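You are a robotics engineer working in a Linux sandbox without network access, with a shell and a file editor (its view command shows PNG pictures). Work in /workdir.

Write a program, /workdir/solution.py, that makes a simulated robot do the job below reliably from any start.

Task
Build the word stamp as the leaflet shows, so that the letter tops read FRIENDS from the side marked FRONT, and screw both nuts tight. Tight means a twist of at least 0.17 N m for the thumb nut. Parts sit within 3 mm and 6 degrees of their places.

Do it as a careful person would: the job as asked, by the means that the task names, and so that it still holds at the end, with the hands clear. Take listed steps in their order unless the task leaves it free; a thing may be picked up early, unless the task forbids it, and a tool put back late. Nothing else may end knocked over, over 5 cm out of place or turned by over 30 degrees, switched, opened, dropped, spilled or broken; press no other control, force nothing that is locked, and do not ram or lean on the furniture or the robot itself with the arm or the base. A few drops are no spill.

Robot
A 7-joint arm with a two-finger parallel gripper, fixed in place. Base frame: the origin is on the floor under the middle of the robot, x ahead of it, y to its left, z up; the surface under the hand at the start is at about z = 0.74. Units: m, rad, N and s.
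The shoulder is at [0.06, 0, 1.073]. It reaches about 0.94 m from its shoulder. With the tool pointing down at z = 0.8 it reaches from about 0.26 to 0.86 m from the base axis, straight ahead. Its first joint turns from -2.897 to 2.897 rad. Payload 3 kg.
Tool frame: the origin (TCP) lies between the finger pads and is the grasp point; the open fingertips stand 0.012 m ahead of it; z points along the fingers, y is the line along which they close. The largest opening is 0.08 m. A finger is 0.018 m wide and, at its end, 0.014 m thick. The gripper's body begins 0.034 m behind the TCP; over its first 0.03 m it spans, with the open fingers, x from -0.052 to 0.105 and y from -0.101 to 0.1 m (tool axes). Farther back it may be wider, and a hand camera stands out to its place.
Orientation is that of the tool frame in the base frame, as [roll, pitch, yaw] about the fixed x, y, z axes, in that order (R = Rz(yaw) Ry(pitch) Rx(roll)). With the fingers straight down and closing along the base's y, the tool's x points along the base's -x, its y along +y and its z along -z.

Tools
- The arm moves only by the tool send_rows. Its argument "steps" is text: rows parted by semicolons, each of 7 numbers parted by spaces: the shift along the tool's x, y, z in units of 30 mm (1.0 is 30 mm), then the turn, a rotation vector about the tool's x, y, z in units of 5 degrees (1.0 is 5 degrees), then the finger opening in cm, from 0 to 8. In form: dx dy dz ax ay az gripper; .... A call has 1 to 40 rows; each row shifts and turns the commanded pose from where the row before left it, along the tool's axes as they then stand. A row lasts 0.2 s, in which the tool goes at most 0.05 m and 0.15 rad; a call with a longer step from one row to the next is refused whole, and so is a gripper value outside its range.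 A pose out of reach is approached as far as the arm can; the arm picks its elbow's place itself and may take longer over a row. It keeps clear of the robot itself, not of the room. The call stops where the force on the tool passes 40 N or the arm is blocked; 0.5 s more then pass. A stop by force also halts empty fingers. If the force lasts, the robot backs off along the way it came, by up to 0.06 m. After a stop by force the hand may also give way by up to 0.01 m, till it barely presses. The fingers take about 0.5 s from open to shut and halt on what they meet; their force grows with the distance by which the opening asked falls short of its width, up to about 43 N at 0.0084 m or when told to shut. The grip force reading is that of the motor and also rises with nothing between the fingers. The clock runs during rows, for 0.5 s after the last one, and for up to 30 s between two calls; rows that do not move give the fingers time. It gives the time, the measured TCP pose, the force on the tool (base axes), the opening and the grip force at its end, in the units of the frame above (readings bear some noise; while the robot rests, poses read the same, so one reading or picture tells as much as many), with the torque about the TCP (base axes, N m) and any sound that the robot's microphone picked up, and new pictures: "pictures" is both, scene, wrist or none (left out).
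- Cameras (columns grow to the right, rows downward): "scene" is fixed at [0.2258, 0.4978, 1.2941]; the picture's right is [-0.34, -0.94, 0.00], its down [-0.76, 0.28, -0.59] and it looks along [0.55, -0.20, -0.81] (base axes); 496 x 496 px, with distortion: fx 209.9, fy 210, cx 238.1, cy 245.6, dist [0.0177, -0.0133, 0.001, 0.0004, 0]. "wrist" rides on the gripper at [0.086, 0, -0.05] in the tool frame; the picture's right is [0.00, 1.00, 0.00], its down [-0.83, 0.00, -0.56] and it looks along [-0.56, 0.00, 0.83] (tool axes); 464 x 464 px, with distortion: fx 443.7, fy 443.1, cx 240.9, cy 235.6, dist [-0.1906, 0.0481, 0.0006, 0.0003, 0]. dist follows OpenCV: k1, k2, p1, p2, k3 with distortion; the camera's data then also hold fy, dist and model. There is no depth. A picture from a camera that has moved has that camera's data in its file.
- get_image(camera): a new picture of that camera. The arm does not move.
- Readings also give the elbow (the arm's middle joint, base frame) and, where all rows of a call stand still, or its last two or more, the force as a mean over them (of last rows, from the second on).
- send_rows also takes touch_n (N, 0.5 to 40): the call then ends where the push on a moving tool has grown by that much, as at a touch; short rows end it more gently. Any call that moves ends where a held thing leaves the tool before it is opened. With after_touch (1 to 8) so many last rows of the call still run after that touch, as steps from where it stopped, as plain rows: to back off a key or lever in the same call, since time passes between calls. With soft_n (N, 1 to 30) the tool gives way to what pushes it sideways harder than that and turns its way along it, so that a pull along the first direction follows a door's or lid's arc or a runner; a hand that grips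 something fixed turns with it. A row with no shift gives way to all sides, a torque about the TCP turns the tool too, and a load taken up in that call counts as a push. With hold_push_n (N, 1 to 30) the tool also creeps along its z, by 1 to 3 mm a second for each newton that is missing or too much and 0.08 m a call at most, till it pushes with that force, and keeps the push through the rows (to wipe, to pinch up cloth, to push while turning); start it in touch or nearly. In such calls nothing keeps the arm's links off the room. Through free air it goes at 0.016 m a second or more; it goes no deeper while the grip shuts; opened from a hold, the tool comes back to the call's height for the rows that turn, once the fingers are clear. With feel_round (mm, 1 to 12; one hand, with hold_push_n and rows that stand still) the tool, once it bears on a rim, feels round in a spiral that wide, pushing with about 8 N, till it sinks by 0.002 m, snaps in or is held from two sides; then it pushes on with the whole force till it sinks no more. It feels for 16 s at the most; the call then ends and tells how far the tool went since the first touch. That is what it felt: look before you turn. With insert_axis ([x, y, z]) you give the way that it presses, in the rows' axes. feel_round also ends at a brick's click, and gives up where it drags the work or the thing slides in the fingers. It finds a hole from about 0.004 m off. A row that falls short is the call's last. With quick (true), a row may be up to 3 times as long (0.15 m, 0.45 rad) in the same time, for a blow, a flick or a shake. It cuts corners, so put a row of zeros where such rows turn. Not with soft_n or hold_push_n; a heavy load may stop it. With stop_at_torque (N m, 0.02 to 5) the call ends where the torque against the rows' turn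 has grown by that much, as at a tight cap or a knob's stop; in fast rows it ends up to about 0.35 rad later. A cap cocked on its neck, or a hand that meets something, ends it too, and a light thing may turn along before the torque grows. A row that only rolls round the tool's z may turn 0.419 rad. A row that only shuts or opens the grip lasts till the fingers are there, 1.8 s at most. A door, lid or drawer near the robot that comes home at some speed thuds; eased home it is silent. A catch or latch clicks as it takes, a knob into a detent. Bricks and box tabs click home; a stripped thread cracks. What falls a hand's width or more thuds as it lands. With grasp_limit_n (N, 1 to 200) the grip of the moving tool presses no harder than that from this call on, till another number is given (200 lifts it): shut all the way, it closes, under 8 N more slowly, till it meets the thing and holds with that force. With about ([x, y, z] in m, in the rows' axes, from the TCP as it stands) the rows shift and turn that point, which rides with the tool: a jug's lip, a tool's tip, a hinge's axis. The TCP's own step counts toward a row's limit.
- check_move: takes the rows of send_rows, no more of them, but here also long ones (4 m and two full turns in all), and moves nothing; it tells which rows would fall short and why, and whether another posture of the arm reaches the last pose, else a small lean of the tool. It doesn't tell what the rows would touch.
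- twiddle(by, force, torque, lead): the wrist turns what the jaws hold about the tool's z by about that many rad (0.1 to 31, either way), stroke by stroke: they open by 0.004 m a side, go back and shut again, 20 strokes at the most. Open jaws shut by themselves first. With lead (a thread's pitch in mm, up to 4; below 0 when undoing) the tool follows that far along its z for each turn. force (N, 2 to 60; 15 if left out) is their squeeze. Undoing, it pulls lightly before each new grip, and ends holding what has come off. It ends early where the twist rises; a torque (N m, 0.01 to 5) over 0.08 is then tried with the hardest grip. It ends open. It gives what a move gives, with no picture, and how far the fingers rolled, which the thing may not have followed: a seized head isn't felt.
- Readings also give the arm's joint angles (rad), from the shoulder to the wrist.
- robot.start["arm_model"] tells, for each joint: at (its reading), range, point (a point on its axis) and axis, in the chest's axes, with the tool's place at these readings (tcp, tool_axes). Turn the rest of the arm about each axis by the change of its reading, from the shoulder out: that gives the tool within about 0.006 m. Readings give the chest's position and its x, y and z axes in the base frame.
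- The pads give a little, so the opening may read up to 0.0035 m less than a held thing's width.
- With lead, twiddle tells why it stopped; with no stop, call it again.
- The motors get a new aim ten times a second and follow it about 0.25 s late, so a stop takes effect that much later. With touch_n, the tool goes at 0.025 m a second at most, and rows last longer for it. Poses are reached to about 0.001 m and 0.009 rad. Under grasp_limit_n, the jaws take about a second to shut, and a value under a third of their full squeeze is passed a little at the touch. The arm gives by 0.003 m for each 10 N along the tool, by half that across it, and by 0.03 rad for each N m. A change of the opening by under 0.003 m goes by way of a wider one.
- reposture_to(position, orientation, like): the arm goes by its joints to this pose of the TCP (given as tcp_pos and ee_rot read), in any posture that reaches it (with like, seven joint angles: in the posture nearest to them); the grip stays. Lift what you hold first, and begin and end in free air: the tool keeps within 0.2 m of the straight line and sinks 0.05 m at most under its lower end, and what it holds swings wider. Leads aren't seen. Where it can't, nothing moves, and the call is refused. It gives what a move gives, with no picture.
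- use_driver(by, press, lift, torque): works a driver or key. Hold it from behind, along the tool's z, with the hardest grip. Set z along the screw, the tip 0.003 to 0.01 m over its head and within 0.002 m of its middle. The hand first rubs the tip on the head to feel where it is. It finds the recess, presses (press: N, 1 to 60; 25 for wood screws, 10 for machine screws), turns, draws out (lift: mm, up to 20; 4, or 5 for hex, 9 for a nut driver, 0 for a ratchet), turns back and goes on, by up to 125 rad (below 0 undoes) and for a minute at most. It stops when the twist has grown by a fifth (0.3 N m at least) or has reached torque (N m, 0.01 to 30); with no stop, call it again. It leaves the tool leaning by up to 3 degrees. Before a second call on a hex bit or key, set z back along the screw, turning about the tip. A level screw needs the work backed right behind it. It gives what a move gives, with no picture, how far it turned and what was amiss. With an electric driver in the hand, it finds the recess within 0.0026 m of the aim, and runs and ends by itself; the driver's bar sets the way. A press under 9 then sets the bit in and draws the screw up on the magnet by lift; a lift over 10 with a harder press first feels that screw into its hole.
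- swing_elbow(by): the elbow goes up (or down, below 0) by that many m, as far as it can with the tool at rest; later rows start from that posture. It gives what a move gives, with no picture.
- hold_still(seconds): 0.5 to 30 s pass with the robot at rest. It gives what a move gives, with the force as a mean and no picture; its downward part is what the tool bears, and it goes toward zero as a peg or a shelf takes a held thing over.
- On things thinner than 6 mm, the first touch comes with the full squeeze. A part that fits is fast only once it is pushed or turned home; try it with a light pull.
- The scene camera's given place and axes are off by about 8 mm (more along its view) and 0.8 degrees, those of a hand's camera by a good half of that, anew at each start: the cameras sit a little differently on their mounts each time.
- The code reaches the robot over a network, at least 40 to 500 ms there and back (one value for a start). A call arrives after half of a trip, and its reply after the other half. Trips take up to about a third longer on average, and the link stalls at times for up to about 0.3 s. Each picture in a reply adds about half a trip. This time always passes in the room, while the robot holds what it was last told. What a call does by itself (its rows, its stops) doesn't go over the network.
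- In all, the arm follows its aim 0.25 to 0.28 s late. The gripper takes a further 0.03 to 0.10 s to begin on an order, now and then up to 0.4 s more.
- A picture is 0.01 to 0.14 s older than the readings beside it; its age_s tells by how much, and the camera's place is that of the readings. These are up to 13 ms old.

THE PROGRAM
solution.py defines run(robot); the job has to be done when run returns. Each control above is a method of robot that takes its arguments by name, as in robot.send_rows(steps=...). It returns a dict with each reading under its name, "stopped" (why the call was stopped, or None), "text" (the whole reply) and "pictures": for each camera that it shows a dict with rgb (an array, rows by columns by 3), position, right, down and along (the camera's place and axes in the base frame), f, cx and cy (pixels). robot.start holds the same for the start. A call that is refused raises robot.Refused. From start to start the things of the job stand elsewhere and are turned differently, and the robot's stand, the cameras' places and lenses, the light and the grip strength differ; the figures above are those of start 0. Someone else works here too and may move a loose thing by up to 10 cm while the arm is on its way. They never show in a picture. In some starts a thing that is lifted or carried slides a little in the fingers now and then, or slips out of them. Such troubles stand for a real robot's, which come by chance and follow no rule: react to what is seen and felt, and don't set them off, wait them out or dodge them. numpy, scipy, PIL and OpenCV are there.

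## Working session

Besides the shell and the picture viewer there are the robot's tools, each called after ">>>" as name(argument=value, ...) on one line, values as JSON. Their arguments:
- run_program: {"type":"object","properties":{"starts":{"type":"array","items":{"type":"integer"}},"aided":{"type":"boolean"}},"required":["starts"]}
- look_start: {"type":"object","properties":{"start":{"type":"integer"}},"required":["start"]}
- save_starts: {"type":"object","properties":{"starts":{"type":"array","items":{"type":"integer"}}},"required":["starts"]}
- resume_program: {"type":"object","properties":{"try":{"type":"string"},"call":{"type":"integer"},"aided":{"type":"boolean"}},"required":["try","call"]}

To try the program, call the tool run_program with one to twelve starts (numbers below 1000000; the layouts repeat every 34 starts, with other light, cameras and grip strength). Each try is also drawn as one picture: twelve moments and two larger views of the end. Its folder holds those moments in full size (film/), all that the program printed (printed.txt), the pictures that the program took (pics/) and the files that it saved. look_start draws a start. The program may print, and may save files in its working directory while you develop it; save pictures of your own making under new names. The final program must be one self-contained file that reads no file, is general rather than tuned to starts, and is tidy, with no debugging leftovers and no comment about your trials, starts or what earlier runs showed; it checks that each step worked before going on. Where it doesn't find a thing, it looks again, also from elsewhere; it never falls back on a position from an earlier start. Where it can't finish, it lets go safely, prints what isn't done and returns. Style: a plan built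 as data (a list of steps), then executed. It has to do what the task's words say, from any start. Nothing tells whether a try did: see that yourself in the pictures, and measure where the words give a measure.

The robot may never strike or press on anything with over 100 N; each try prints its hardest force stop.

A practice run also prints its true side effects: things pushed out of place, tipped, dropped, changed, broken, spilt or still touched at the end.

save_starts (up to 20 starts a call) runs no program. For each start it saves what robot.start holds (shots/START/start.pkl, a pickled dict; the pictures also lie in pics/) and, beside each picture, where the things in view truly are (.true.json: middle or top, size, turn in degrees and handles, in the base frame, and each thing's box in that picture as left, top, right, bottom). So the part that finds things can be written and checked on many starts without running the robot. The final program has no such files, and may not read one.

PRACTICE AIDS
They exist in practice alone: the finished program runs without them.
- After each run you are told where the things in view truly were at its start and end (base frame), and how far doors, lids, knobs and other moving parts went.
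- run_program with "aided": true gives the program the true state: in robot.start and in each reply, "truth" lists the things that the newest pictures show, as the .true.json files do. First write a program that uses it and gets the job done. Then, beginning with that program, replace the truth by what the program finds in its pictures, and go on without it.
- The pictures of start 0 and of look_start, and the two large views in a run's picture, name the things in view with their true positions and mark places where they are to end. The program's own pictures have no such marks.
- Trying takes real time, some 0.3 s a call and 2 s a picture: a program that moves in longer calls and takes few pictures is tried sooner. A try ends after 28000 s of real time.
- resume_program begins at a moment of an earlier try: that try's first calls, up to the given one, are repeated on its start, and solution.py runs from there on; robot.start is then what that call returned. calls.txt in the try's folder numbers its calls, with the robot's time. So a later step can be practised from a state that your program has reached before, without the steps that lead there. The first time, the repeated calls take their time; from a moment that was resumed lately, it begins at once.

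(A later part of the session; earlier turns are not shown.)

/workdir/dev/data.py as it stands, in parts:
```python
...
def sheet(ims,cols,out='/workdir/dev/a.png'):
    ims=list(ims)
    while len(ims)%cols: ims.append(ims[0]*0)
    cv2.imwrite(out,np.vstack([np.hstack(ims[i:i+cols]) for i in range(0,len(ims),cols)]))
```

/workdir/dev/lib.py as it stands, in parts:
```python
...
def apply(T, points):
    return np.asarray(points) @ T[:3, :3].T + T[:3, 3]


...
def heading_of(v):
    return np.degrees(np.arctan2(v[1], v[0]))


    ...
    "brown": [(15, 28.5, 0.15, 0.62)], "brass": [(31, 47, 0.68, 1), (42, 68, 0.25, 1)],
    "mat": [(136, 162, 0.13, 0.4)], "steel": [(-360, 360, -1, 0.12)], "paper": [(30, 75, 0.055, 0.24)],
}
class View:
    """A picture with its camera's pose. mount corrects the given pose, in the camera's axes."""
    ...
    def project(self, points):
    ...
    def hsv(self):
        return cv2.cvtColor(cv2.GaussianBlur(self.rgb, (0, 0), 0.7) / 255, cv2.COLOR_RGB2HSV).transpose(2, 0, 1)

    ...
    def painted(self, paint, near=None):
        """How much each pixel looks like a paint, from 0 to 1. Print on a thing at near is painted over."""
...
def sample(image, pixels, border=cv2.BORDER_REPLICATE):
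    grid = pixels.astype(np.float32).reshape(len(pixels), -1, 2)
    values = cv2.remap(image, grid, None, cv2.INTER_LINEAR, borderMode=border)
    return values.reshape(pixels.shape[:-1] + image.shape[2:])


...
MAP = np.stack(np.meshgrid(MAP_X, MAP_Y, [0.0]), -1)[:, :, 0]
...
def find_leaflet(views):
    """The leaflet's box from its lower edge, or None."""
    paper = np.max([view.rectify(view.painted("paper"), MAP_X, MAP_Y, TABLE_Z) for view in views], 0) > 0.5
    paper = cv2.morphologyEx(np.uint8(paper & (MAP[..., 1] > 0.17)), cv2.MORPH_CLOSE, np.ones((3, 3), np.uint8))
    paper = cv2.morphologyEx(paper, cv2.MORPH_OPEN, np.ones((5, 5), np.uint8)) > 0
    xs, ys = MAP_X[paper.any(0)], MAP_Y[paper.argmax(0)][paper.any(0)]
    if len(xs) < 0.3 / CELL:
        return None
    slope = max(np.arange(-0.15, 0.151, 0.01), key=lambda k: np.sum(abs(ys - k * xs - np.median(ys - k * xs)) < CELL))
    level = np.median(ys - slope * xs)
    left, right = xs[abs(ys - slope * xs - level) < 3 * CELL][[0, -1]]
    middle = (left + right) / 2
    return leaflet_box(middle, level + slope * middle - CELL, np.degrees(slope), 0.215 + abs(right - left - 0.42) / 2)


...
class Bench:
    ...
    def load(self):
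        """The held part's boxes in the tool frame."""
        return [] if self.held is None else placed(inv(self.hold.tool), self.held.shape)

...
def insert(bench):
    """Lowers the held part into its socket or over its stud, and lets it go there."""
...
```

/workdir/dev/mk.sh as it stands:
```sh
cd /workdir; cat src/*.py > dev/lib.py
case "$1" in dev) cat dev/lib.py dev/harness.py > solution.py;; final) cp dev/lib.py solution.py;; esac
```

```bash
cd /workdir/dev; cat >> data.py <<'E'
def views(run,lib):
    out={}
    with open(glob.glob(f'/workdir/runs/{run}/views.pkl')[0],'rb') as f:
        while True:
            try: r=pickle.load(f)
            except EOFError: break
            v=lib.View(r['picture'],r['place'],r['mount'],r['white'],r['hand'],r['gap']); v.rec=r; out[r['picture']['n']]=v
    return out
def bgr(v,text=None,size=None):
    im=np.ascontiguousarray(v.picture['rgb'][...,::-1]).astype(np.uint8)
    cv2.putText(im,str(v.picture.get('n')) if text is None else text,(4,18),0,0.6,(0,255,255),2)
    return im if size is None else cv2.resize(im,(size,size),interpolation=cv2.INTER_AREA)
E
cat > show.py <<'E'
import sys; sys.path.insert(0,'/workdir/dev')
import lib,data
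ims=[]
for a in sys.argv[2:]:
    run,ns=a.split(':'); V=data.views(run,lib); ims+=[data.bgr(V[int(n)]) for n in ns.split(',')]
data.sheet(ims,int(sys.argv[1]))
E
grep leaflet ../runs/010_*/log.txt; python3 - <<'E'
import lib,data,cv2,numpy as np
V=data.views('010_start5',lib); ims=[data.bgr(V[n]) for n in (10,11,12)]+[cv2.cvtColor((V[n].painted('paper')*255).astype(np.uint8),cv2.COLOR_GRAY2BGR) for n in (10,11,12)]
data.sheet(ims,3)
E
```

```text
../runs/010_start0/log.txt:   51.6  < find_leaflet   = ([19.5 322.3 76.9 h0.0 t54.0] [0.2165, 0.17, 0.033])  
../runs/010_start0/log.txt:    taken = [span((-0.2, 0.2), (self.leaflet[0][1, 3] - 0.11, 1), (0, 1)), *[CLAMP] * part.long]
../runs/010_start5/log.txt:   63.1  < find_leaflet   = ([-193.8 319.9 76.9 h2.3 t54.0] [0.365, 0.17, 0.033])  
../runs/010_start5/log.txt:    taken = [span((-0.2, 0.2), (self.leaflet[0][1, 3] - 0.11, 1), (0, 1)), *[CLAMP] * part.long]
../runs/010_start8/log.txt:   59.1  < find_leaflet   = ([-13.8 333.2 76.9 h-0.6 t54.0] [0.215, 0.17, 0.033])  
../runs/010_start8/log.txt:    taken = [span((-0.2, 0.2), (self.leaflet[0][1, 3] - 0.11, 1), (0, 1)), *[CLAMP] * part.long]
```

View /workdir/dev/a.png

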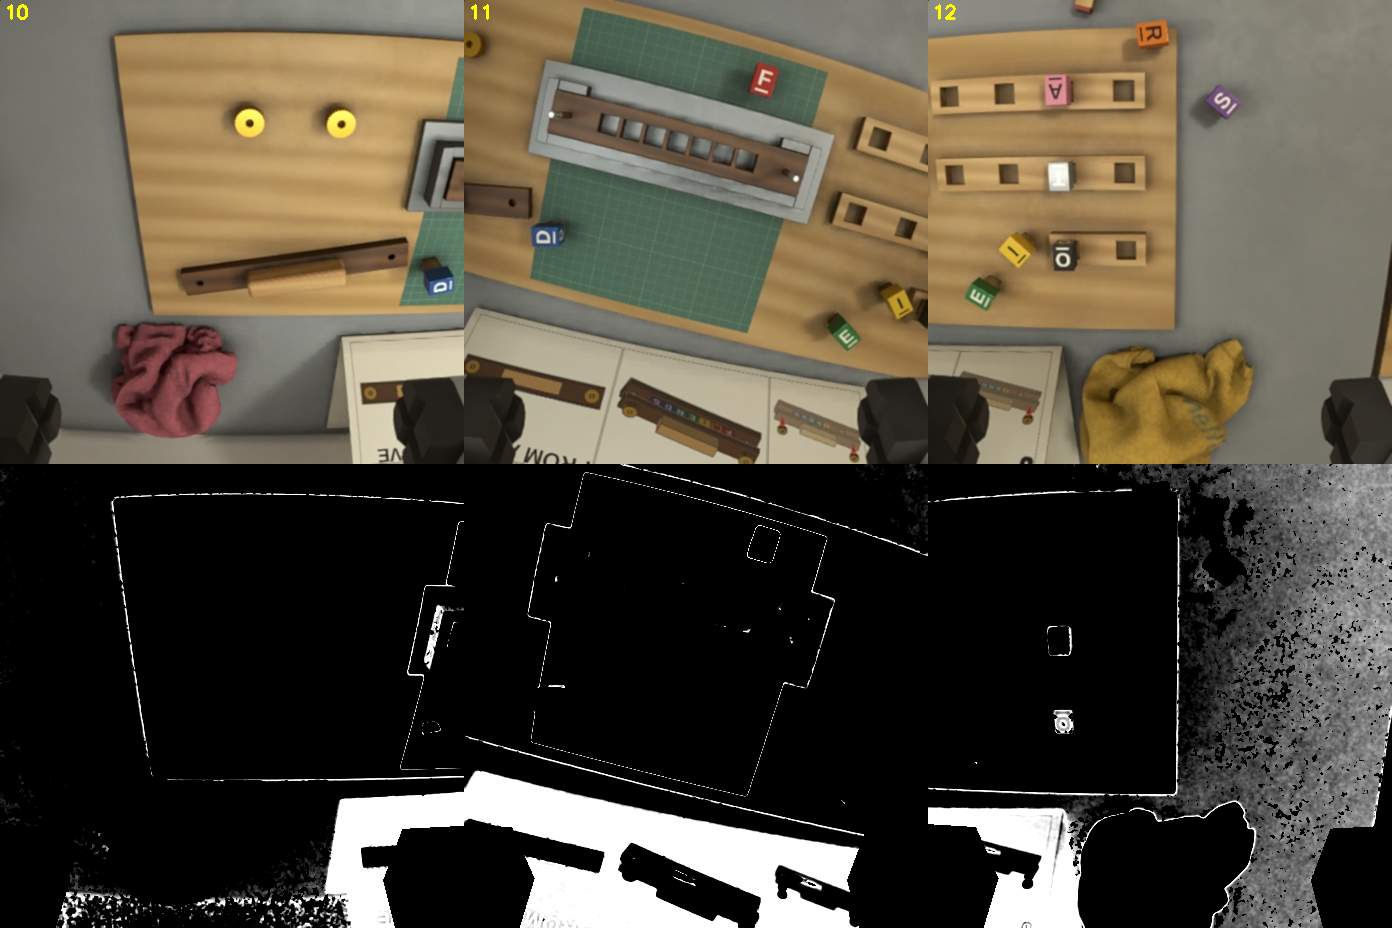

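```bash
cd /workdir; python3 - <<'E'
def sub(f,a,b,n=1):
    s=open(f).read(); assert s.count(a)>=1,(f,a); open(f,'w').write(s.replace(a,b)) 
sub('src/c_view.py','"paper": [(30, 75, 0.055, 0.24)]','"paper": [(30, 75, 0.075, 0.26)]')
sub('src/d_find.py','np.uint8(paper & (MAP[..., 1] > 0.17))','np.uint8(paper & (MAP[..., 1] > 0.17) & (abs(MAP[..., 0]) < 0.3))')
E
sh dev/mk.sh dev; cd dev; python3 - <<'E'
import lib,data,cv2,numpy as np
from lib import *
S=[[v for n,v in data.load(s,lib)['views'] if n=='survey'] for s in data.STARTS]+[[data.views(f'010_start{s}',lib)[n] for n in range(9,15)] for s in (0,5,8)]
for vs in S:
    B,h=find_leaflet(vs); pts=apply(B,[(x,-0.15,0.03) for x in (-.15,-.05,.05,.15)])
    print(B[:2,3].round(3),round(heading_of(B[:,0]),1),h[0].round(3),[np.round([sample(vs[2].hsv[k],vs[2].project(pts)) for k in (0,1)],2).tolist()])
E
```

```text
[-0.015  0.333] -0.6 0.217 [[[37.70000076293945, 38.0099983215332, 34.88999938964844, 33.560001373291016], [0.14000000059604645, 0.11999999731779099, 0.12999999523162842, 0.14000000059604645]]]
[0.009 0.316] 2.9 0.221 [[[34.75, 37.33000183105469, 38.75, 35.630001068115234], [0.10999999940395355, 0.10000000149011612, 0.11999999731779099, 0.10999999940395355]]]
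[0.025 0.318] -4.0 0.217 [[[38.900001525878906, 35.880001068115234, 35.68000030517578, 32.619998931884766], [0.11999999731779099, 0.11999999731779099, 0.11999999731779099, 0.1599999964237213]]]
[0.02  0.315] 1.1 0.217 [[[35.310001373291016, 38.470001220703125, 38.2599983215332, 34.38999938964844], [0.11999999731779099, 0.10999999940395355, 0.10999999940395355, 0.1599999964237213]]]
[-0.031  0.314] 3.4 0.221 [[[35.40999984741211, 36.220001220703125, 39.0099983215332, 37.209999084472656], [0.12999999523162842, 0.12999999523162842, 0.15000000596046448, 0.14000000059604645]]]
[-0.032  0.313] 1.1 0.221 [[[33.02000045776367, 35.189998626708984, 34.27000045776367, 35.58000183105469], [0.14000000059604645, 0.12999999523162842, 0.14000000059604645, 0.14000000059604645]]]
[0.045 0.334] -0.6 0.217 [[[37.25, 37.59000015258789, 37.36000061035156, 35.0], [0.10999999940395355, 0.10000000149011612, 0.10999999940395355, 0.09000000357627869]]]
[-0.01   0.319] -4.6 0.217 [[[37.119998931884766, 37.029998779296875, 39.150001525878906, 38.91999816894531], [0.12999999523162842, 0.10999999940395355, 0.10000000149011612, 0.15000000596046448]]]
[0.02  0.322] 0.0 0.217 [[[34.72999954223633, 35.9900016784668, 36.08000183105469, 37.279998779296875], [0.14000000059604645, 0.14000000059604645, 0.12999999523162842, 0.11999999731779099]]]
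[-0.05   0.326] 2.3 0.218 [[[37.81999969482422, 36.400001525878906, 39.68000030517578, 35.61000061035156], [0.14000000059604645, 0.12999999523162842, 0.12999999523162842, 0.11999999731779099]]]
[-0.014  0.333] -0.6 0.215 [[[36.59000015258789, 36.40999984741211, 36.4900016784668, 33.959999084472656], [0.14000000059604645, 0.12999999523162842, 0.12999999523162842, 0.1599999964237213]]]
```

>>> run_program(starts=[0,8,5,44,56,67], aided=true)

```text
start 0: the program ran to its end; ended at 1415 s after 636 calls; force stops 1, the hardest at 40 N; side effects: none; picture: runs/011_start0/film.png
truly, at the start (base frame, m): red letter peg middle [0.541, 0.212, 0.758], turned -36.0 degrees; orange letter peg middle [0.503, 0.516, 0.767], turned -114.0 degrees; yellow letter peg middle [0.467, 0.483, 0.767], turned 7.0 degrees; green letter peg middle [0.388, 0.716, 0.767], turned -106.0 degrees; teal letter peg middle [0.363, 0.297, 0.758], turned 132.0 degrees; blue letter peg middle [0.504, 0.671, 0.767], turned -28.0 degrees; purple letter peg middle [0.249, 0.581, 0.767], turned -62.0 degrees; handle bar middle [0.648, 0.477, 0.765], turned 126.0 degrees; thumb nut middle [0.697, 0.223, 0.756], turned -4.0 degrees; thumb nut middle [0.73, 0.165, 0.756], turned 135.0 degrees; letter frame middle [0.568, 0.384, 0.794], turned -45.0 degrees
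truly, at the end (base frame, m): red letter peg middle [0.525, 0.423, 0.778], turned -45.0 degrees; orange letter peg middle [0.539, 0.41, 0.778], turned -45.0 degrees; yellow letter peg middle [0.553, 0.396, 0.778], turned -45.0 degrees; green letter peg middle [0.566, 0.382, 0.778], turned -45.0 degrees; teal letter peg middle [0.58, 0.368, 0.778], turned -45.0 degrees; blue letter peg middle [0.594, 0.355, 0.778], turned -45.0 degrees; purple letter peg middle [0.608, 0.341, 0.778], turned -45.0 degrees; handle bar middle [0.567, 0.383, 0.813], turned -45.0 degrees; thumb nut middle [0.632, 0.317, 0.814], turned -65.0 degrees; thumb nut middle [0.502, 0.447, 0.814], turned -132.0 degrees; letter frame middle [0.567, 0.382, 0.794], turned -45.0 degrees; word stamp board middle [0.592, 0.407, 0.757], turned -45.0 degrees; pink letter peg middle [0.339, 0.541, 0.767], turned -45.0 degrees; grey letter peg middle [0.389, 0.59, 0.767], turned -45.0 degrees; black letter peg middle [0.438, 0.64, 0.767], turned -45.0 degrees; word stamp leaflet middle [0.793, 0.579, 0.873], turned -45.0 degrees
213 set peg F in its socket: the peg F slipped out of the fingers
1415 The stamp reads FRIENDS and both nuts are tight.

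start 8: the program ran to its end; ended at 1948 s after 728 calls; force stops 0; side effects: none; picture: runs/011_start8/film.png
truly, at the start (base frame, m): red letter peg middle [0.716, -0.098, 0.767], turned 82.0 degrees; orange letter peg middle [0.677, -0.019, 0.767], turned 178.0 degrees; yellow letter peg middle [0.669, 0.204, 0.758], turned -31.0 degrees; green letter peg middle [0.649, 0.227, 0.758], turned 6.0 degrees; teal letter peg middle [0.742, -0.151, 0.767], turned 15.0 degrees; blue letter peg middle [0.629, 0.126, 0.767], turned 93.0 degrees; purple letter peg middle [0.557, 0.212, 0.749], turned 111.0 degrees; handle bar middle [0.736, -0.347, 0.765], turned -107.0 degrees; thumb nut middle [0.583, -0.43, 0.756], turned 90.0 degrees; thumb nut middle [0.583, -0.5, 0.756], turned 90.0 degrees; letter frame middle [0.623, -0.23, 0.794], turned -90.0 degrees
truly, at the end (base frame, m): red letter peg middle [0.622, -0.171, 0.778], turned -90.0 degrees; orange letter peg middle [0.622, -0.191, 0.778], turned -90.0 degrees; yellow letter peg middle [0.622, -0.21, 0.778], turned -90.0 degrees; green letter peg middle [0.623, -0.23, 0.778], turned -90.0 degrees; teal letter peg middle [0.623, -0.249, 0.778], turned -90.0 degrees; blue letter peg middle [0.623, -0.269, 0.778], turned -90.0 degrees; purple letter peg middle [0.623, -0.288, 0.778], turned -90.0 degrees; handle bar middle [0.622, -0.23, 0.813], turned 90.0 degrees; thumb nut middle [0.622, -0.137, 0.814], turned 62.0 degrees; thumb nut middle [0.623, -0.321, 0.814], turned 31.0 degrees; letter frame middle [0.623, -0.229, 0.794], turned -90.0 degrees; word stamp board middle [0.658, -0.23, 0.757], turned -90.0 degrees; pink letter peg middle [0.573, 0.043, 0.767], turned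 -90.0 degrees; grey letter peg middle [0.643, 0.043, 0.767], turned -90.0 degrees; black letter peg middle [0.713, 0.043, 0.767], turned -90.0 degrees; word stamp leaflet middle [0.931, -0.217, 0.873], turned -90.0 degrees
324 set peg I in its socket: the peg I is not where it was seen
1845 try the right nut again: the right nut does not come tight on the bar
1948 The stamp reads FRIENDS and both nuts are tight.

start 5: the program ran to its end; ended at 1842 s after 705 calls; force stops 0; side effects: none; picture: runs/011_start5/film.png
truly, at the start (base frame, m): red letter peg middle [0.589, 0.269, 0.767], turned 133.0 degrees; orange letter peg middle [0.361, 0.46, 0.767], turned 52.0 degrees; yellow letter peg middle [0.571, 0.501, 0.767], turned -180.0 degrees; green letter peg middle [0.629, 0.504, 0.767], turned -167.0 degrees; teal letter peg middle [0.369, 0.388, 0.749], turned -142.0 degrees; blue letter peg middle [0.812, 0.288, 0.767], turned -122.0 degrees; purple letter peg middle [0.357, 0.537, 0.758], turned -174.0 degrees; handle bar middle [0.909, 0.193, 0.765], turned 145.0 degrees; thumb nut middle [0.787, 0.108, 0.756], turned 135.0 degrees; thumb nut middle [0.837, 0.059, 0.756], turned 135.0 degrees
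truly, at the end (base frame, m): red letter peg middle [0.63, 0.318, 0.778], turned -46.0 degrees; orange letter peg middle [0.644, 0.304, 0.778], turned -44.0 degrees; yellow letter peg middle [0.657, 0.291, 0.778], turned -45.0 degrees; green letter peg middle [0.671, 0.276, 0.778], turned -45.0 degrees; teal letter peg middle [0.685, 0.263, 0.778], turned -45.0 degrees; blue letter peg middle [0.699, 0.249, 0.778], turned -45.0 degrees; purple letter peg middle [0.713, 0.235, 0.778], turned -45.0 degrees; handle bar middle [0.672, 0.277, 0.813], turned 135.0 degrees; thumb nut middle [0.607, 0.342, 0.814], turned 14.0 degrees; thumb nut middle [0.737, 0.212, 0.814], turned -115.0 degrees; letter frame middle [0.672, 0.277, 0.794], turned -45.0 degrees; word stamp board middle [0.697, 0.301, 0.757], turned -45.0 degrees; pink letter peg middle [0.444, 0.435, 0.767], turned -45.0 degrees; grey letter peg middle [0.494, 0.484, 0.767], turned -45.0 degrees; black letter peg middle [0.544, 0.534, 0.767], turned -45.0 degrees; word stamp leaflet middle [0.852, 0.525, 0.873], turned -43.0 degrees
450 set peg I in its socket: the peg I is not where it was seen
1842 The stamp reads FRIENDS and both nuts are tight.

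start 44: the program ran to its end; ended at 2467 s after 911 calls; force stops 0; side effects: none; picture: runs/011_start44/film.png
truly, at the start (base frame, m): red letter peg middle [0.469, 0.205, 0.758], turned 50.0 degrees; orange letter peg middle [0.645, 0.529, 0.767], turned -109.0 degrees; yellow letter peg middle [0.503, 0.323, 0.749], turned -19.0 degrees; green letter peg middle [0.398, 0.648, 0.758], turned -47.0 degrees; teal letter peg middle [0.716, 0.463, 0.767], turned -138.0 degrees; blue letter peg middle [0.675, 0.558, 0.767], turned -64.0 degrees; purple letter peg middle [0.566, 0.257, 0.758], turned 31.0 degrees; handle bar middle [0.827, 0.304, 0.765], turned 129.0 degrees; thumb nut middle [0.8, 0.148, 0.756], turned -50.0 degrees; thumb nut middle [0.872, 0.094, 0.756], turned 135.0 degrees
truly, at the end (base frame, m): red letter peg middle [0.667, 0.353, 0.778], turned -45.0 degrees; orange letter peg middle [0.681, 0.339, 0.778], turned -45.0 degrees; yellow letter peg middle [0.695, 0.326, 0.778], turned -44.0 degrees; green letter peg middle [0.709, 0.312, 0.778], turned -44.0 degrees; teal letter peg middle [0.723, 0.298, 0.778], turned -45.0 degrees; blue letter peg middle [0.737, 0.284, 0.778], turned -45.0 degrees; purple letter peg middle [0.75, 0.271, 0.778], turned -44.0 degrees; handle bar middle [0.708, 0.312, 0.813], turned -45.0 degrees; thumb nut middle [0.644, 0.377, 0.814], turned -29.0 degrees; thumb nut middle [0.774, 0.247, 0.814], turned 148.0 degrees; letter frame middle [0.709, 0.312, 0.794], turned -45.0 degrees; word stamp board middle [0.734, 0.337, 0.757], turned -45.0 degrees; pink letter peg middle [0.481, 0.47, 0.767], turned -45.0 degrees; grey letter peg middle [0.53, 0.52, 0.767], turned -45.0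 degrees; word stamp leaflet middle [0.919, 0.511, 0.873], turned -42.0 degrees; black letter peg middle [0.58, 0.569, 0.767], turned -45.0 degrees
342 set peg I in its socket: the peg I is not where it was seen
407 set peg I in its socket: the peg I is not where it was seen
441 set peg I in its socket: the peg I is not where it was seen
469 set peg I in its socket: the peg I is not where it was seen
551 set peg I in its socket: the peg I is not where it was seen
1053 lay the handle bar over the studs: the handle bar is not where it was seen
2005 tighten the left nut: the left nut does not come tight on the bar
2211 tighten the left nut: the left nut does not come tight on the bar
2467 The stamp reads FRIENDS and both nuts are tight.

start 56: the program ran to its end; ended at 2547 s after 964 calls; force stops 0; side effects: none; picture: runs/011_start56/film.png
truly, at the start (base frame, m): red letter peg middle [0.455, 0.42, 0.767], turned 138.0 degrees; orange letter peg middle [0.299, 0.385, 0.758], turned -160.0 degrees; yellow letter peg middle [0.583, 0.459, 0.767], turned -6.0 degrees; green letter peg middle [0.185, 0.592, 0.758], turned -21.0 degrees; teal letter peg middle [0.483, 0.388, 0.767], turned 158.0 degrees; blue letter peg middle [0.466, 0.721, 0.767], turned -128.0 degrees; purple letter peg middle [0.271, 0.693, 0.758], turned 34.0 degrees; handle bar middle [0.641, 0.132, 0.762], turned 122.0 degrees; thumb nut middle [0.681, 0.214, 0.756], turned 135.0 degrees; thumb nut middle [0.73, 0.165, 0.756], turned 135.0 degrees; pink letter peg middle [0.339, 0.542, 0.767], turned -45.0 degrees; grey letter peg middle [0.389, 0.591, 0.767], turned -45.0 degrees; black letter peg middle [0.438, 0.641, 0.767], turned -45.0 degrees
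truly, at the end (base frame, m): red letter peg middle [0.525, 0.424, 0.778], turned -45.0 degrees; orange letter peg middle [0.539, 0.411, 0.778], turned -45.0 degrees; yellow letter peg middle [0.553, 0.397, 0.778], turned -45.0 degrees; green letter peg middle [0.567, 0.383, 0.778], turned -45.0 degrees; teal letter peg middle [0.581, 0.369, 0.778], turned -45.0 degrees; blue letter peg middle [0.595, 0.356, 0.778], turned -45.0 degrees; purple letter peg middle [0.609, 0.342, 0.778], turned -45.0 degrees; handle bar middle [0.568, 0.383, 0.813], turned -45.0 degrees; thumb nut middle [0.502, 0.448, 0.814], turned 25.0 degrees; thumb nut middle [0.632, 0.318, 0.814], turned 23.0 degrees; letter frame middle [0.567, 0.383, 0.794], turned -45.0 degrees; word stamp board middle [0.592, 0.408, 0.757], turned -45.0 degrees; pink letter peg middle [0.339, 0.542, 0.767], turned -45.0 degrees; grey letter peg middle [0.388, 0.591, 0.767], turned -45.0 degrees; black letter peg middle [0.438, 0.64, 0.767], turned -45.0 degrees; word stamp leaflet middle [0.763, 0.603, 0.873], turned -49.0 degrees
633 set peg R in its socket: the peg R is not where it was seen
666 set peg R in its socket: the peg R is not where it was seen
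700 set peg R in its socket: the peg R is not where it was seen
728 set peg R in its socket: the peg R is not where it was seen
752 set peg R in its socket: the peg R is not where it was seen
2482 try the right nut again: the right nut does not come tight on the bar
2546 The stamp reads FRIENDS and both nuts are tight.

start 67: the program ran to its end; ended at 1703 s after 589 calls; force stops 0; side effects: none; picture: runs/011_start67/film.png
truly, at the start (base frame, m): red letter peg middle [0.716, -0.043, 0.767], turned -7.0 degrees; orange letter peg middle [0.697, 0.076, 0.767], turned -50.0 degrees; yellow letter peg middle [0.608, 0.022, 0.767], turned -25.0 degrees; green letter peg middle [0.723, 0.321, 0.758], turned 29.0 degrees; teal letter peg middle [0.676, -0.094, 0.767], turned 42.0 degrees; blue letter peg middle [0.52, 0.215, 0.767], turned 69.0 degrees; purple letter peg middle [0.459, -0.004, 0.758], turned -121.0 degrees; handle bar middle [0.749, -0.244, 0.765], turned -84.0 degrees; thumb nut middle [0.568, -0.31, 0.756], turned -13.0 degrees; thumb nut middle [0.583, -0.4, 0.756], turned 90.0 degrees; pink letter peg middle [0.573, 0.143, 0.767], turned -90.0 degrees; grey letter peg middle [0.643, 0.143, 0.767], turned -90.0 degrees; black letter peg middle [0.713, 0.143, 0.767], turned -90.0 degrees; letter frame middle [0.623, -0.13, 0.794], turned -90.0 degrees; word stamp board middle [0.658, -0.13, 0.757], turned -90.0 degrees
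truly, at the end (base frame, m): red letter peg middle [0.622, -0.072, 0.778], turned -90.0 degrees; orange letter peg middle [0.622, -0.092, 0.778], turned -90.0 degrees; yellow letter peg middle [0.623, -0.111, 0.778], turned -90.0 degrees; green letter peg middle [0.622, -0.131, 0.778], turned -90.0 degrees; teal letter peg middle [0.622, -0.15, 0.778], turned -90.0 degrees; blue letter peg middle [0.622, -0.17, 0.778], turned -90.0 degrees; purple letter peg middle [0.622, -0.189, 0.778], turned -90.0 degrees; handle bar middle [0.623, -0.131, 0.813], turned -90.0 degrees; thumb nut middle [0.622, -0.038, 0.814], turned -135.0 degrees; thumb nut middle [0.623, -0.222, 0.814], turned 131.0 degrees; letter frame middle [0.623, -0.13, 0.794], turned -90.0 degrees; word stamp board middle [0.658, -0.13, 0.757], turned -90.0 degrees; pink letter peg middle [0.573, 0.143, 0.767], turned -90.0 degrees; grey letter peg middle [0.643, 0.143, 0.767], turned -90.0 degrees; black letter peg middle [0.713, 0.143, 0.767], turned -90.0 degrees; word stamp leaflet middle [0.919, -0.147, 0.873], turned -87.0 degrees
1177 put the right nut on its stud: the right nut is not where it was seen
1703 The stamp reads FRIENDS and both nuts are tight.
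```

```bash
cd /workdir; ls runs/011_start0; grep -v -e fit_board -e '< settle' runs/011_start0/log.txt | sed -n '8,110p' | cut -c1-230
```

```text
calls.txt
film
film.png
log.txt
pics
printed.txt
solution.py
views.pkl
   51.0  < find_leaflet   = ([18.0 322.3 76.9 h0.0 t54.0] [0.215, 0.17, 0.033])  
   51.0  < find_spares   = (([-273.8 -50.0 -11.5 h0.0 t0.0] [0.009, 0.012, 0.0185]) ([-273.8 20.0 -11.5 h0.0 t0.0] [0.009, 0.012, 0.0185]) ([-273.8 90.0 -11.5 h0.0 t0.0] [0.009, 0.012, 0.0185])) 3 
   51.0  > find  
   60.7    < shows peg F [103.5 -140.1 -2.3 h8.8 t0.9] 0.8660  = True agree0.49 read0.7454 c[103.7, -140.3, -20.7] T<103.9 -139.2 -20.7 y9 t0> 
   60.7   < recognise (v15 v16) peg F [105.0 -144.0 -12.2 h90.0 t0.0]  = [103.6 -140.2 -2.3 h8.8 t0.0] c[103.6, -140.2, -20.7] T<103.9 -139.2 -20.7 y9 t0> 
   73.0    < shows peg R [-139.4 47.4 6.5 h-68.1 t0.1] 0.9351  = True agree0.83 read0.9451 c[-139.4, 47.4, -11.9] T<-138.9 47.6 -11.7 y-69 t0> 
   73.0   < recognise (v17 v18) peg R [-138.0 51.0 -3.1 h0.0 t0.0]  = [-139.4 47.4 6.5 h-68.1 t0.0] c[-139.4, 47.4, -11.9] T<-138.9 47.6 -11.7 y-69 t0> 
   85.4    < shows peg E [-363.0 106.5 6.0 h-60.8 t0.4] 0.8820  = True agree0.69 read0.8978 c[-363.1, 106.4, -12.4] T<-362.0 106.6 -11.7 y-61 t0> 
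   85.4   < recognise (v19 v20) peg E [-363.0 111.0 -3.1 h90.0 t0.0]  = [-363.1 106.5 6.0 h-60.8 t0.0] c[-363.1, 106.5, -12.4] T<-362.0 106.6 -11.7 y-61 t0> 
   97.2    < shows peg N [-82.4 -206.5 -1.9 h175.4 t0.3] 0.9368  = True agree0.32 read0.9434 c[-82.4, -206.5, -20.3] T<-81.7 -205.9 -20.7 y177 t0> 
   97.2   < recognise (v21 v22) peg N [-84.0 -207.0 -12.2 h0.0 t0.0]  = [-82.4 -206.5 -1.9 h175.4 t0.0] c[-82.4, -206.5, -20.3] T<-81.7 -205.9 -20.7 y177 t0> 
  109.5    < shows peg D [-249.1 156.6 6.9 h17.4 t0.3] 0.8950  = True agree0.57 read0.9343 c[-249.2, 156.6, -11.5] T<-248.4 157.4 -11.7 y17 t0> 
  109.5   < recognise (v23 v24) peg D [-249.0 165.0 -3.1 h0.0 t0.0]  = [-249.1 156.6 6.9 h17.4 t0.0] c[-249.1, 156.6, -11.5] T<-248.4 157.4 -11.7 y17 t0> 
  121.2    < shows peg S [-364.8 -88.1 6.9 h-17.4 t0.3] 0.7979  = True agree0.70 read0.9194 c[-364.7, -88.0, -11.5] T<-363.8 -87.2 -11.7 y-17 t0> 
  121.2   < recognise (v25 v26) peg S [-366.0 -87.0 -3.1 h0.0 t0.0]  = [-364.7 -88.1 6.9 h-17.4 t0.0] c[-364.7, -88.1, -11.5] T<-363.8 -87.2 -11.7 y-17 t0> 
  133.8    < shows handle bar [-9.5 122.3 -30.0 h170.5 t1.3] 0.8939  = True agree0.68 readNone c[-9.6, 121.9, -14.0] T<-9.2 123.3 -13.7 y171 t0> 
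  133.8   < recognise (v27 v28) handle bar [-9.0 123.0 -30.0 h171.0 t0.0]  = [-9.5 122.3 -30.0 h170.5 t1.3] c[-9.6, 121.9, -14.0] T<-9.2 123.3 -13.7 y171 t0> 
  144.3    < shows left nut [-141.4 -4.6 1.4 h25.1 t175.4] 0.3618  = False agree0.74 readNone c[-141.4, -4.0, 8.9] T<205.8 -20.6 -22.7 y41 t0> 
  144.3   < recognise (v29 v30) left nut [-144.0 6.0 -7.0 h0.0 t0.0]  = None T<205.8 -20.6 -22.7 y41 t0> T<270.2 -37.9 -22.7 y-180 t0> 
  154.7    < shows left nut [270.1 -38.7 -14.9 h-12.5 t2.2] 0.9265  = True agree0.84 readNone c[269.8, -38.6, -22.4] T<270.2 -37.9 -22.7 y-180 t0> 
  154.7   < recognise (v31 v32) left nut [270.0 -42.0 -7.0 h0.0 t0.0]  = [269.9 -38.6 -14.9 h-12.6 t0.0] c[269.9, -38.6, -22.4] T<270.2 -37.9 -22.7 y-180 t0> 
  166.7    < shows right nut [-143.3 -2.0 8.0 h-72.7 t2.4] 0.4412  = False agree0.82 readNone c[-143.3, -2.3, 0.5] T<205.8 -20.6 -22.7 y41 t0> 
  166.7   < recognise (v33 v34) right nut [-144.0 6.0 -7.0 h0.0 t0.0]  = None T<205.8 -20.6 -22.7 y41 t0> T<270.2 -37.9 -22.7 y-180 t0> 
  176.9    < shows right nut [205.0 -22.0 -14.9 h-140.9 t1.3] 0.9338  = True agree0.84 readNone c[204.9, -21.9, -22.4] T<205.8 -20.6 -22.7 y41 t0> 
  176.9   < recognise (v35 v36) right nut [207.0 -27.0 -7.0 h0.0 t0.0]  = [204.9 -21.9 -14.9 h-140.9 t0.0] c[204.9, -21.9, -22.4] T<205.8 -20.6 -22.7 y41 t0> 
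  188.8    < shows peg I [-141.1 -1.6 6.9 h51.2 t0.6] 0.9027  = True agree0.52 read0.9506 c[-141.0, -1.7, -11.5] T<-140.8 -1.2 -11.7 y52 t0> 
  188.8   < recognise (v37 v38) peg I [-144.0 9.0 -3.1 h45.0 t0.0]  = [-141.1 -1.6 6.9 h51.2 t0.0] c[-141.1, -1.6, -11.5] T<-140.8 -1.2 -11.7 y52 t0> 
  188.8 < carry_out  = True  
  188.8 > carry_out set peg F in its socket 
  188.8  < choose_hold peg F True  = Hold(c0.0 w24 o38 fits1 rest0 [3.0 0.0 -4.0 h-0.0 t180.0])  
  188.8  > pick_up  peg F Hold(c0.0 w24 o38 fits1 rest0 [3.0 0.0 -4.0 h-0.0 t180.0]) 
  194.3   < grip  0.0378  = None at[-120.7 -4.3 103.5 h-29.9 t179.9] F[0.1, -0.5, -0.1] gap38.0 
  198.8    < shows peg F [102.8 -140.5 -2.4 h8.4 t0.0] 0.9123  = True agree0.69 read0.6478 c[102.8, -140.5, -20.8] T<103.9 -139.2 -20.7 y9 t0> 
  198.8   < follow v39 peg F  = [102.8 -140.5 -2.4 h8.4 t0.0] c[102.8, -140.5, -20.8] T<103.9 -139.2 -20.7 y9 t0> 
  208.1   < grip  0  = None at[105.8 -140.1 -6.4 h8.3 t179.8] F[0.7, -0.2, -0.9] gap23.4 
  208.9   look v40 held c[102.9, -140.3, -20.8] T<104.6 -139.9 -19.7 y9 t0> [102.8 -140.3 -2.4 h8.3 t0.2]
  210.5   < nudge  (0 0 0.0200) 0.0050  = None at[105.0 -140.1 13.4 h8.3 t179.8] F[0.1, 0.3, 0.2] gap23.4 
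  212.6   STOP send stopped in row 5: the held thing left the tool; the commanded pose is now the measured one  at[104.1 -139.7 77.7 h8.3 t179.8] F[0.3, -0.1, -0.5] gap0.0
  212.6  ! pick_up Trouble('the peg F slipped out of the fingers')
  212.6  PRINT set peg F in its socket: the peg F slipped out of the fingers
  212.6  > find  
  212.6   > survey  
  214.1    < grip  0.0800  = None at[104.2 -139.8 77.7 h8.2 t179.8] F[-0.6, -0.7, -0.1] gap79.9 
  236.8   < survey  = (v41 v42 v43 v44)  
  245.2    < shows peg F [102.1 -140.8 -2.0 h7.6 t0.5] 0.8796  = True agree0.79 read0.8949 c[102.2, -141.0, -20.4] T<103.2 -139.9 -20.7 y8 t0> 
  245.2   < recognise (v47 v48) peg F [96.0 -141.0 -12.2 h90.0 t0.0]  = [102.1 -140.9 -2.0 h7.6 t0.0] c[102.1, -140.9, -20.4] T<103.2 -139.9 -20.7 y8 t0> 
  245.2  < choose_hold peg F True  = Hold(c0.0 w24 o38 fits1 rest0 [3.0 0.0 -4.0 h-0.0 t180.0])  
  245.2  > pick_up  peg F Hold(c0.0 w24 o38 fits1 rest0 [3.0 0.0 -4.0 h-0.0 t180.0]) 
  249.8   < grip  0.0378  = None at[122.3 -146.0 94.3 h-10.0 t179.9] F[-0.5, 0.3, 0.4] gap38.2 
  253.2    < shows peg F [101.8 -141.2 -2.3 h7.7 t0.0] 0.8421  = True agree0.81 read0.7158 c[101.8, -141.2, -20.7] T<103.2 -139.9 -20.7 y8 t0> 
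  253.2   < follow v49 peg F  = [101.8 -141.2 -2.3 h7.7 t0.0] c[101.8, -141.2, -20.7] T<103.2 -139.9 -20.7 y8 t0> 
  262.3   < grip  0  = None at[103.9 -141.2 -6.7 h8.0 t179.8] F[-0.9, 0.3, -0.2] gap23.2 
  263.1   look v50 held c[102.3, -141.1, -20.6] T<102.5 -140.6 -19.7 y8 t0> [102.4 -141.1 -2.2 h8.0 t0.2]
  264.7   < nudge  (0 0 0.0200) 0.0050  = None at[104.0 -140.5 13.8 h8.0 t179.8] F[0.3, 0.3, -0.6] gap23.2 
  266.3  > insert  
  268.7   look v51 held c[-58.4, -0.1, 63.5] T<-57.3 0.7 64.3 y0 t0> [-58.4 -0.1 81.9 h-0.1 t0.1]
  276.7   look v52 held c[-58.5, 0.3, 27.1] T<-57.4 1.2 27.3 y0 t1> [-58.6 0.3 45.5 h-0.2 t0.5]
  283.9    STOP send stopped in row 14: the force on the tool changed by as much as was asked; the commanded po  at[-56.7 -0.5 13.1 h-0.2 t179.7] F[-0.4, -0.3, 1.0] gap23.2
  283.9   < nudge  (0 0 -0.0278) 0.0020 touch_n=3 = stopped in row 14: the force on the tool changed by as much as was asked; the commanded po at[-56.7 -0.5 13.1 h-0.2 t179.7] F[-0.4, -0.3, 1.0] gap23.2 
  284.8   look v53 held c[-58.2, -0.4, -0.7] T<-57.5 0.5 0.3 y0 t0> [-58.2 -0.3 17.7 h-0.2 t0.3]
  284.8   > let_go  0.0338 
  286.2    < grip  0.0338  = None at[-56.2 -0.3 13.1 h-0.2 t179.7] F[-1.2, -0.3, 0.0] gap34.2 
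  287.8  > inspect  peg F 
  289.6   < grip  0.0800  = None at[-55.1 -0.8 57.3 h-0.2 t179.7] F[-0.1, 0.6, 0.1] gap79.8 
  293.5   < shows peg F [-58.5 0.0 16.8 h0.1 t0.5] 1.0000  = True agree0.87 read0.8954 c[-58.4, 0.2, -1.6] T<-57.8 0.3 -0.7 y0 t0> 
  293.5  < inspect  = -0.0012  
  293.5 < carry_out  = True  
  293.5 > carry_out set peg R in its socket 
  293.5  < choose_hold peg R True  = Hold(c0.0 w24 o38 fits1 rest0 [3.0 0.0 -4.0 h-0.0 t180.0])  
  293.5  > pick_up  peg R Hold(c0.0 w24 o38 fits1 rest0 [3.0 0.0 -4.0 h-0.0 t180.0]) 
  295.9   < grip  0.0378  = None at[-47.1 -26.6 124.7 h-89.9 t179.9] F[0.2, 0.2, 0.1] gap38.5 
  300.5    < shows peg R [-139.7 47.5 6.2 h-68.2 t0.0] 0.9123  = True agree0.84 read0.9220 c[-139.7, 47.5, -12.2] T<-138.8 47.8 -11.7 y-69 t0> 
  300.5   < follow v55 peg R  = [-139.7 47.5 6.2 h-68.2 t0.0] c[-139.7, 47.5, -12.2] T<-138.8 47.8 -11.7 y-69 t0> 
  307.4   < grip  0  = None at[-138.6 45.0 2.6 h-68.1 t179.9] F[0.4, -0.7, -0.4] gap23.2 
  308.1   look v56 held c[-139.2, 47.5, -11.8] T<-138.8 47.8 -10.7 y-69 t0> [-139.2 47.6 6.6 h-68.1 t0.1]
  309.7   < nudge  (0 0 0.0200) 0.0050  = None at[-137.9 45.3 22.6 h-68.1 t180.0] F[0.6, -0.3, 0.2] gap23.2 
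  311.1  > insert  
  316.6   look v57 held c[-38.8, 0.2, 62.9] T<-38.8 1.1 63.3 y-1 t0> [-38.8 0.1 81.3 h-0.2 t0.0]
  324.8   look v58 held c[-39.6, -0.5, 26.4] T<-38.9 0.3 27.3 y-1 t0> [-39.6 -0.5 44.8 h-0.1 t0.0]
  333.4   < nudge  (0 0 -0.0278) 0.0020 touch_n=3 = None at[-35.0 -0.1 13.4 h-0.2 t180.0] F[-0.2, -0.7, 1.5] gap23.2 
  334.1   look v59 held c[-37.7, -0.0, -1.1] T<-37.1 0.3 -0.7 y-1 t0> [-37.7 -0.0 17.3 h-0.2 t0.0]
  334.1   > let_go  0.0338 
  335.4    < grip  0.0338  = None at[-35.1 -0.1 12.7 h-0.2 t180.0] F[-0.2, -0.7, -0.2] gap34.0 
  337.0  > inspect  peg R 
  338.5   < grip  0.0800  = None at[-34.9 -0.2 58.3 h-0.2 t180.0] F[0.9, 0.0, 0.3] gap79.9 
  342.4   < shows peg R [-38.5 -0.3 17.2 h-0.1 t0.6] 1.0000  = True agree0.81 read0.9410 c[-38.6, -0.1, -1.2] T<-37.7 -0.2 -0.7 y-1 t0> 
  342.4  < inspect  = -0.0008  
  342.4 < carry_out  = True  
  342.4 > carry_out set peg I in its socket 
  342.4  < choose_hold peg I True  = Hold(c6.0 w17 o31 fits0 rest0 [0.0 8.0 -5.8 h-90.0 t180.0])  
  342.4  > pick_up  peg I Hold(c6.0 w17 o31 fits0 rest0 [0.0 8.0 -5.8 h-90.0 t180.0]) 
  345.6   < grip  0.0314  = None at[-31.5 -27.7 124.4 h-90.0 t179.8] F[-0.8, -0.3, -0.1] gap31.2 
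  350.3    < shows peg I [-141.4 -1.8 6.8 h51.9 t0.0] 0.9018  = True agree0.71 read0.9297 c[-141.4, -1.8, -11.6] T<-140.9 -0.9 -11.7 y52 t0> 
  350.3   < follow v61 peg I  = [-141.4 -1.8 6.8 h51.9 t0.0] c[-141.4, -1.8, -11.6] T<-140.9 -0.9 -11.7 y52 t0> 
  356.4   < grip  0  = None at[-147.7 2.9 0.9 h-38.0 t179.9] F[-0.8, 0.6, -0.2] gap16.9 
  357.2   look v62 held c[-141.2, -1.9, -11.5] T<-140.9 -0.9 -10.7 y51 t0> [-141.3 -1.9 6.9 h52.0 t0.1]
  358.8   < nudge  (0 0 0.0200) 0.0050  = None at[-147.6 3.1 21.1 h-38.0 t179.9] F[0.4, -0.4, -0.3] gap16.9 
  360.2  > put_down  
  360.2   < spot_for peg I  = [-400.0 -170.0 -2.2 h0.0 t0.0]  
  375.4    STOP send stopped in row 11: the force on the tool changed by as much as was asked; the commanded po  at[-400.5 -162.1 -8.1 h-90.0 t179.4] F[-0.8, 0.5, 1.5] gap16.9
  375.4   < nudge  (0 0 -0.0165) 0.0015 touch_n=2 = stopped in row 11: the force on the tool changed by as much as was asked; the commanded po at[-400.5 -162.1 -8.1 h-90.0 t179.4] F[-0.8, 0.5, 1.5] gap16.9 
  375.4   > let_go  0.0314 
  376.8    < grip  0.0314  = None at[-400.5 -162.1 -8.1 h-90.0 t179.4] F[1.0, -0.6, 0.3] gap31.0 
```

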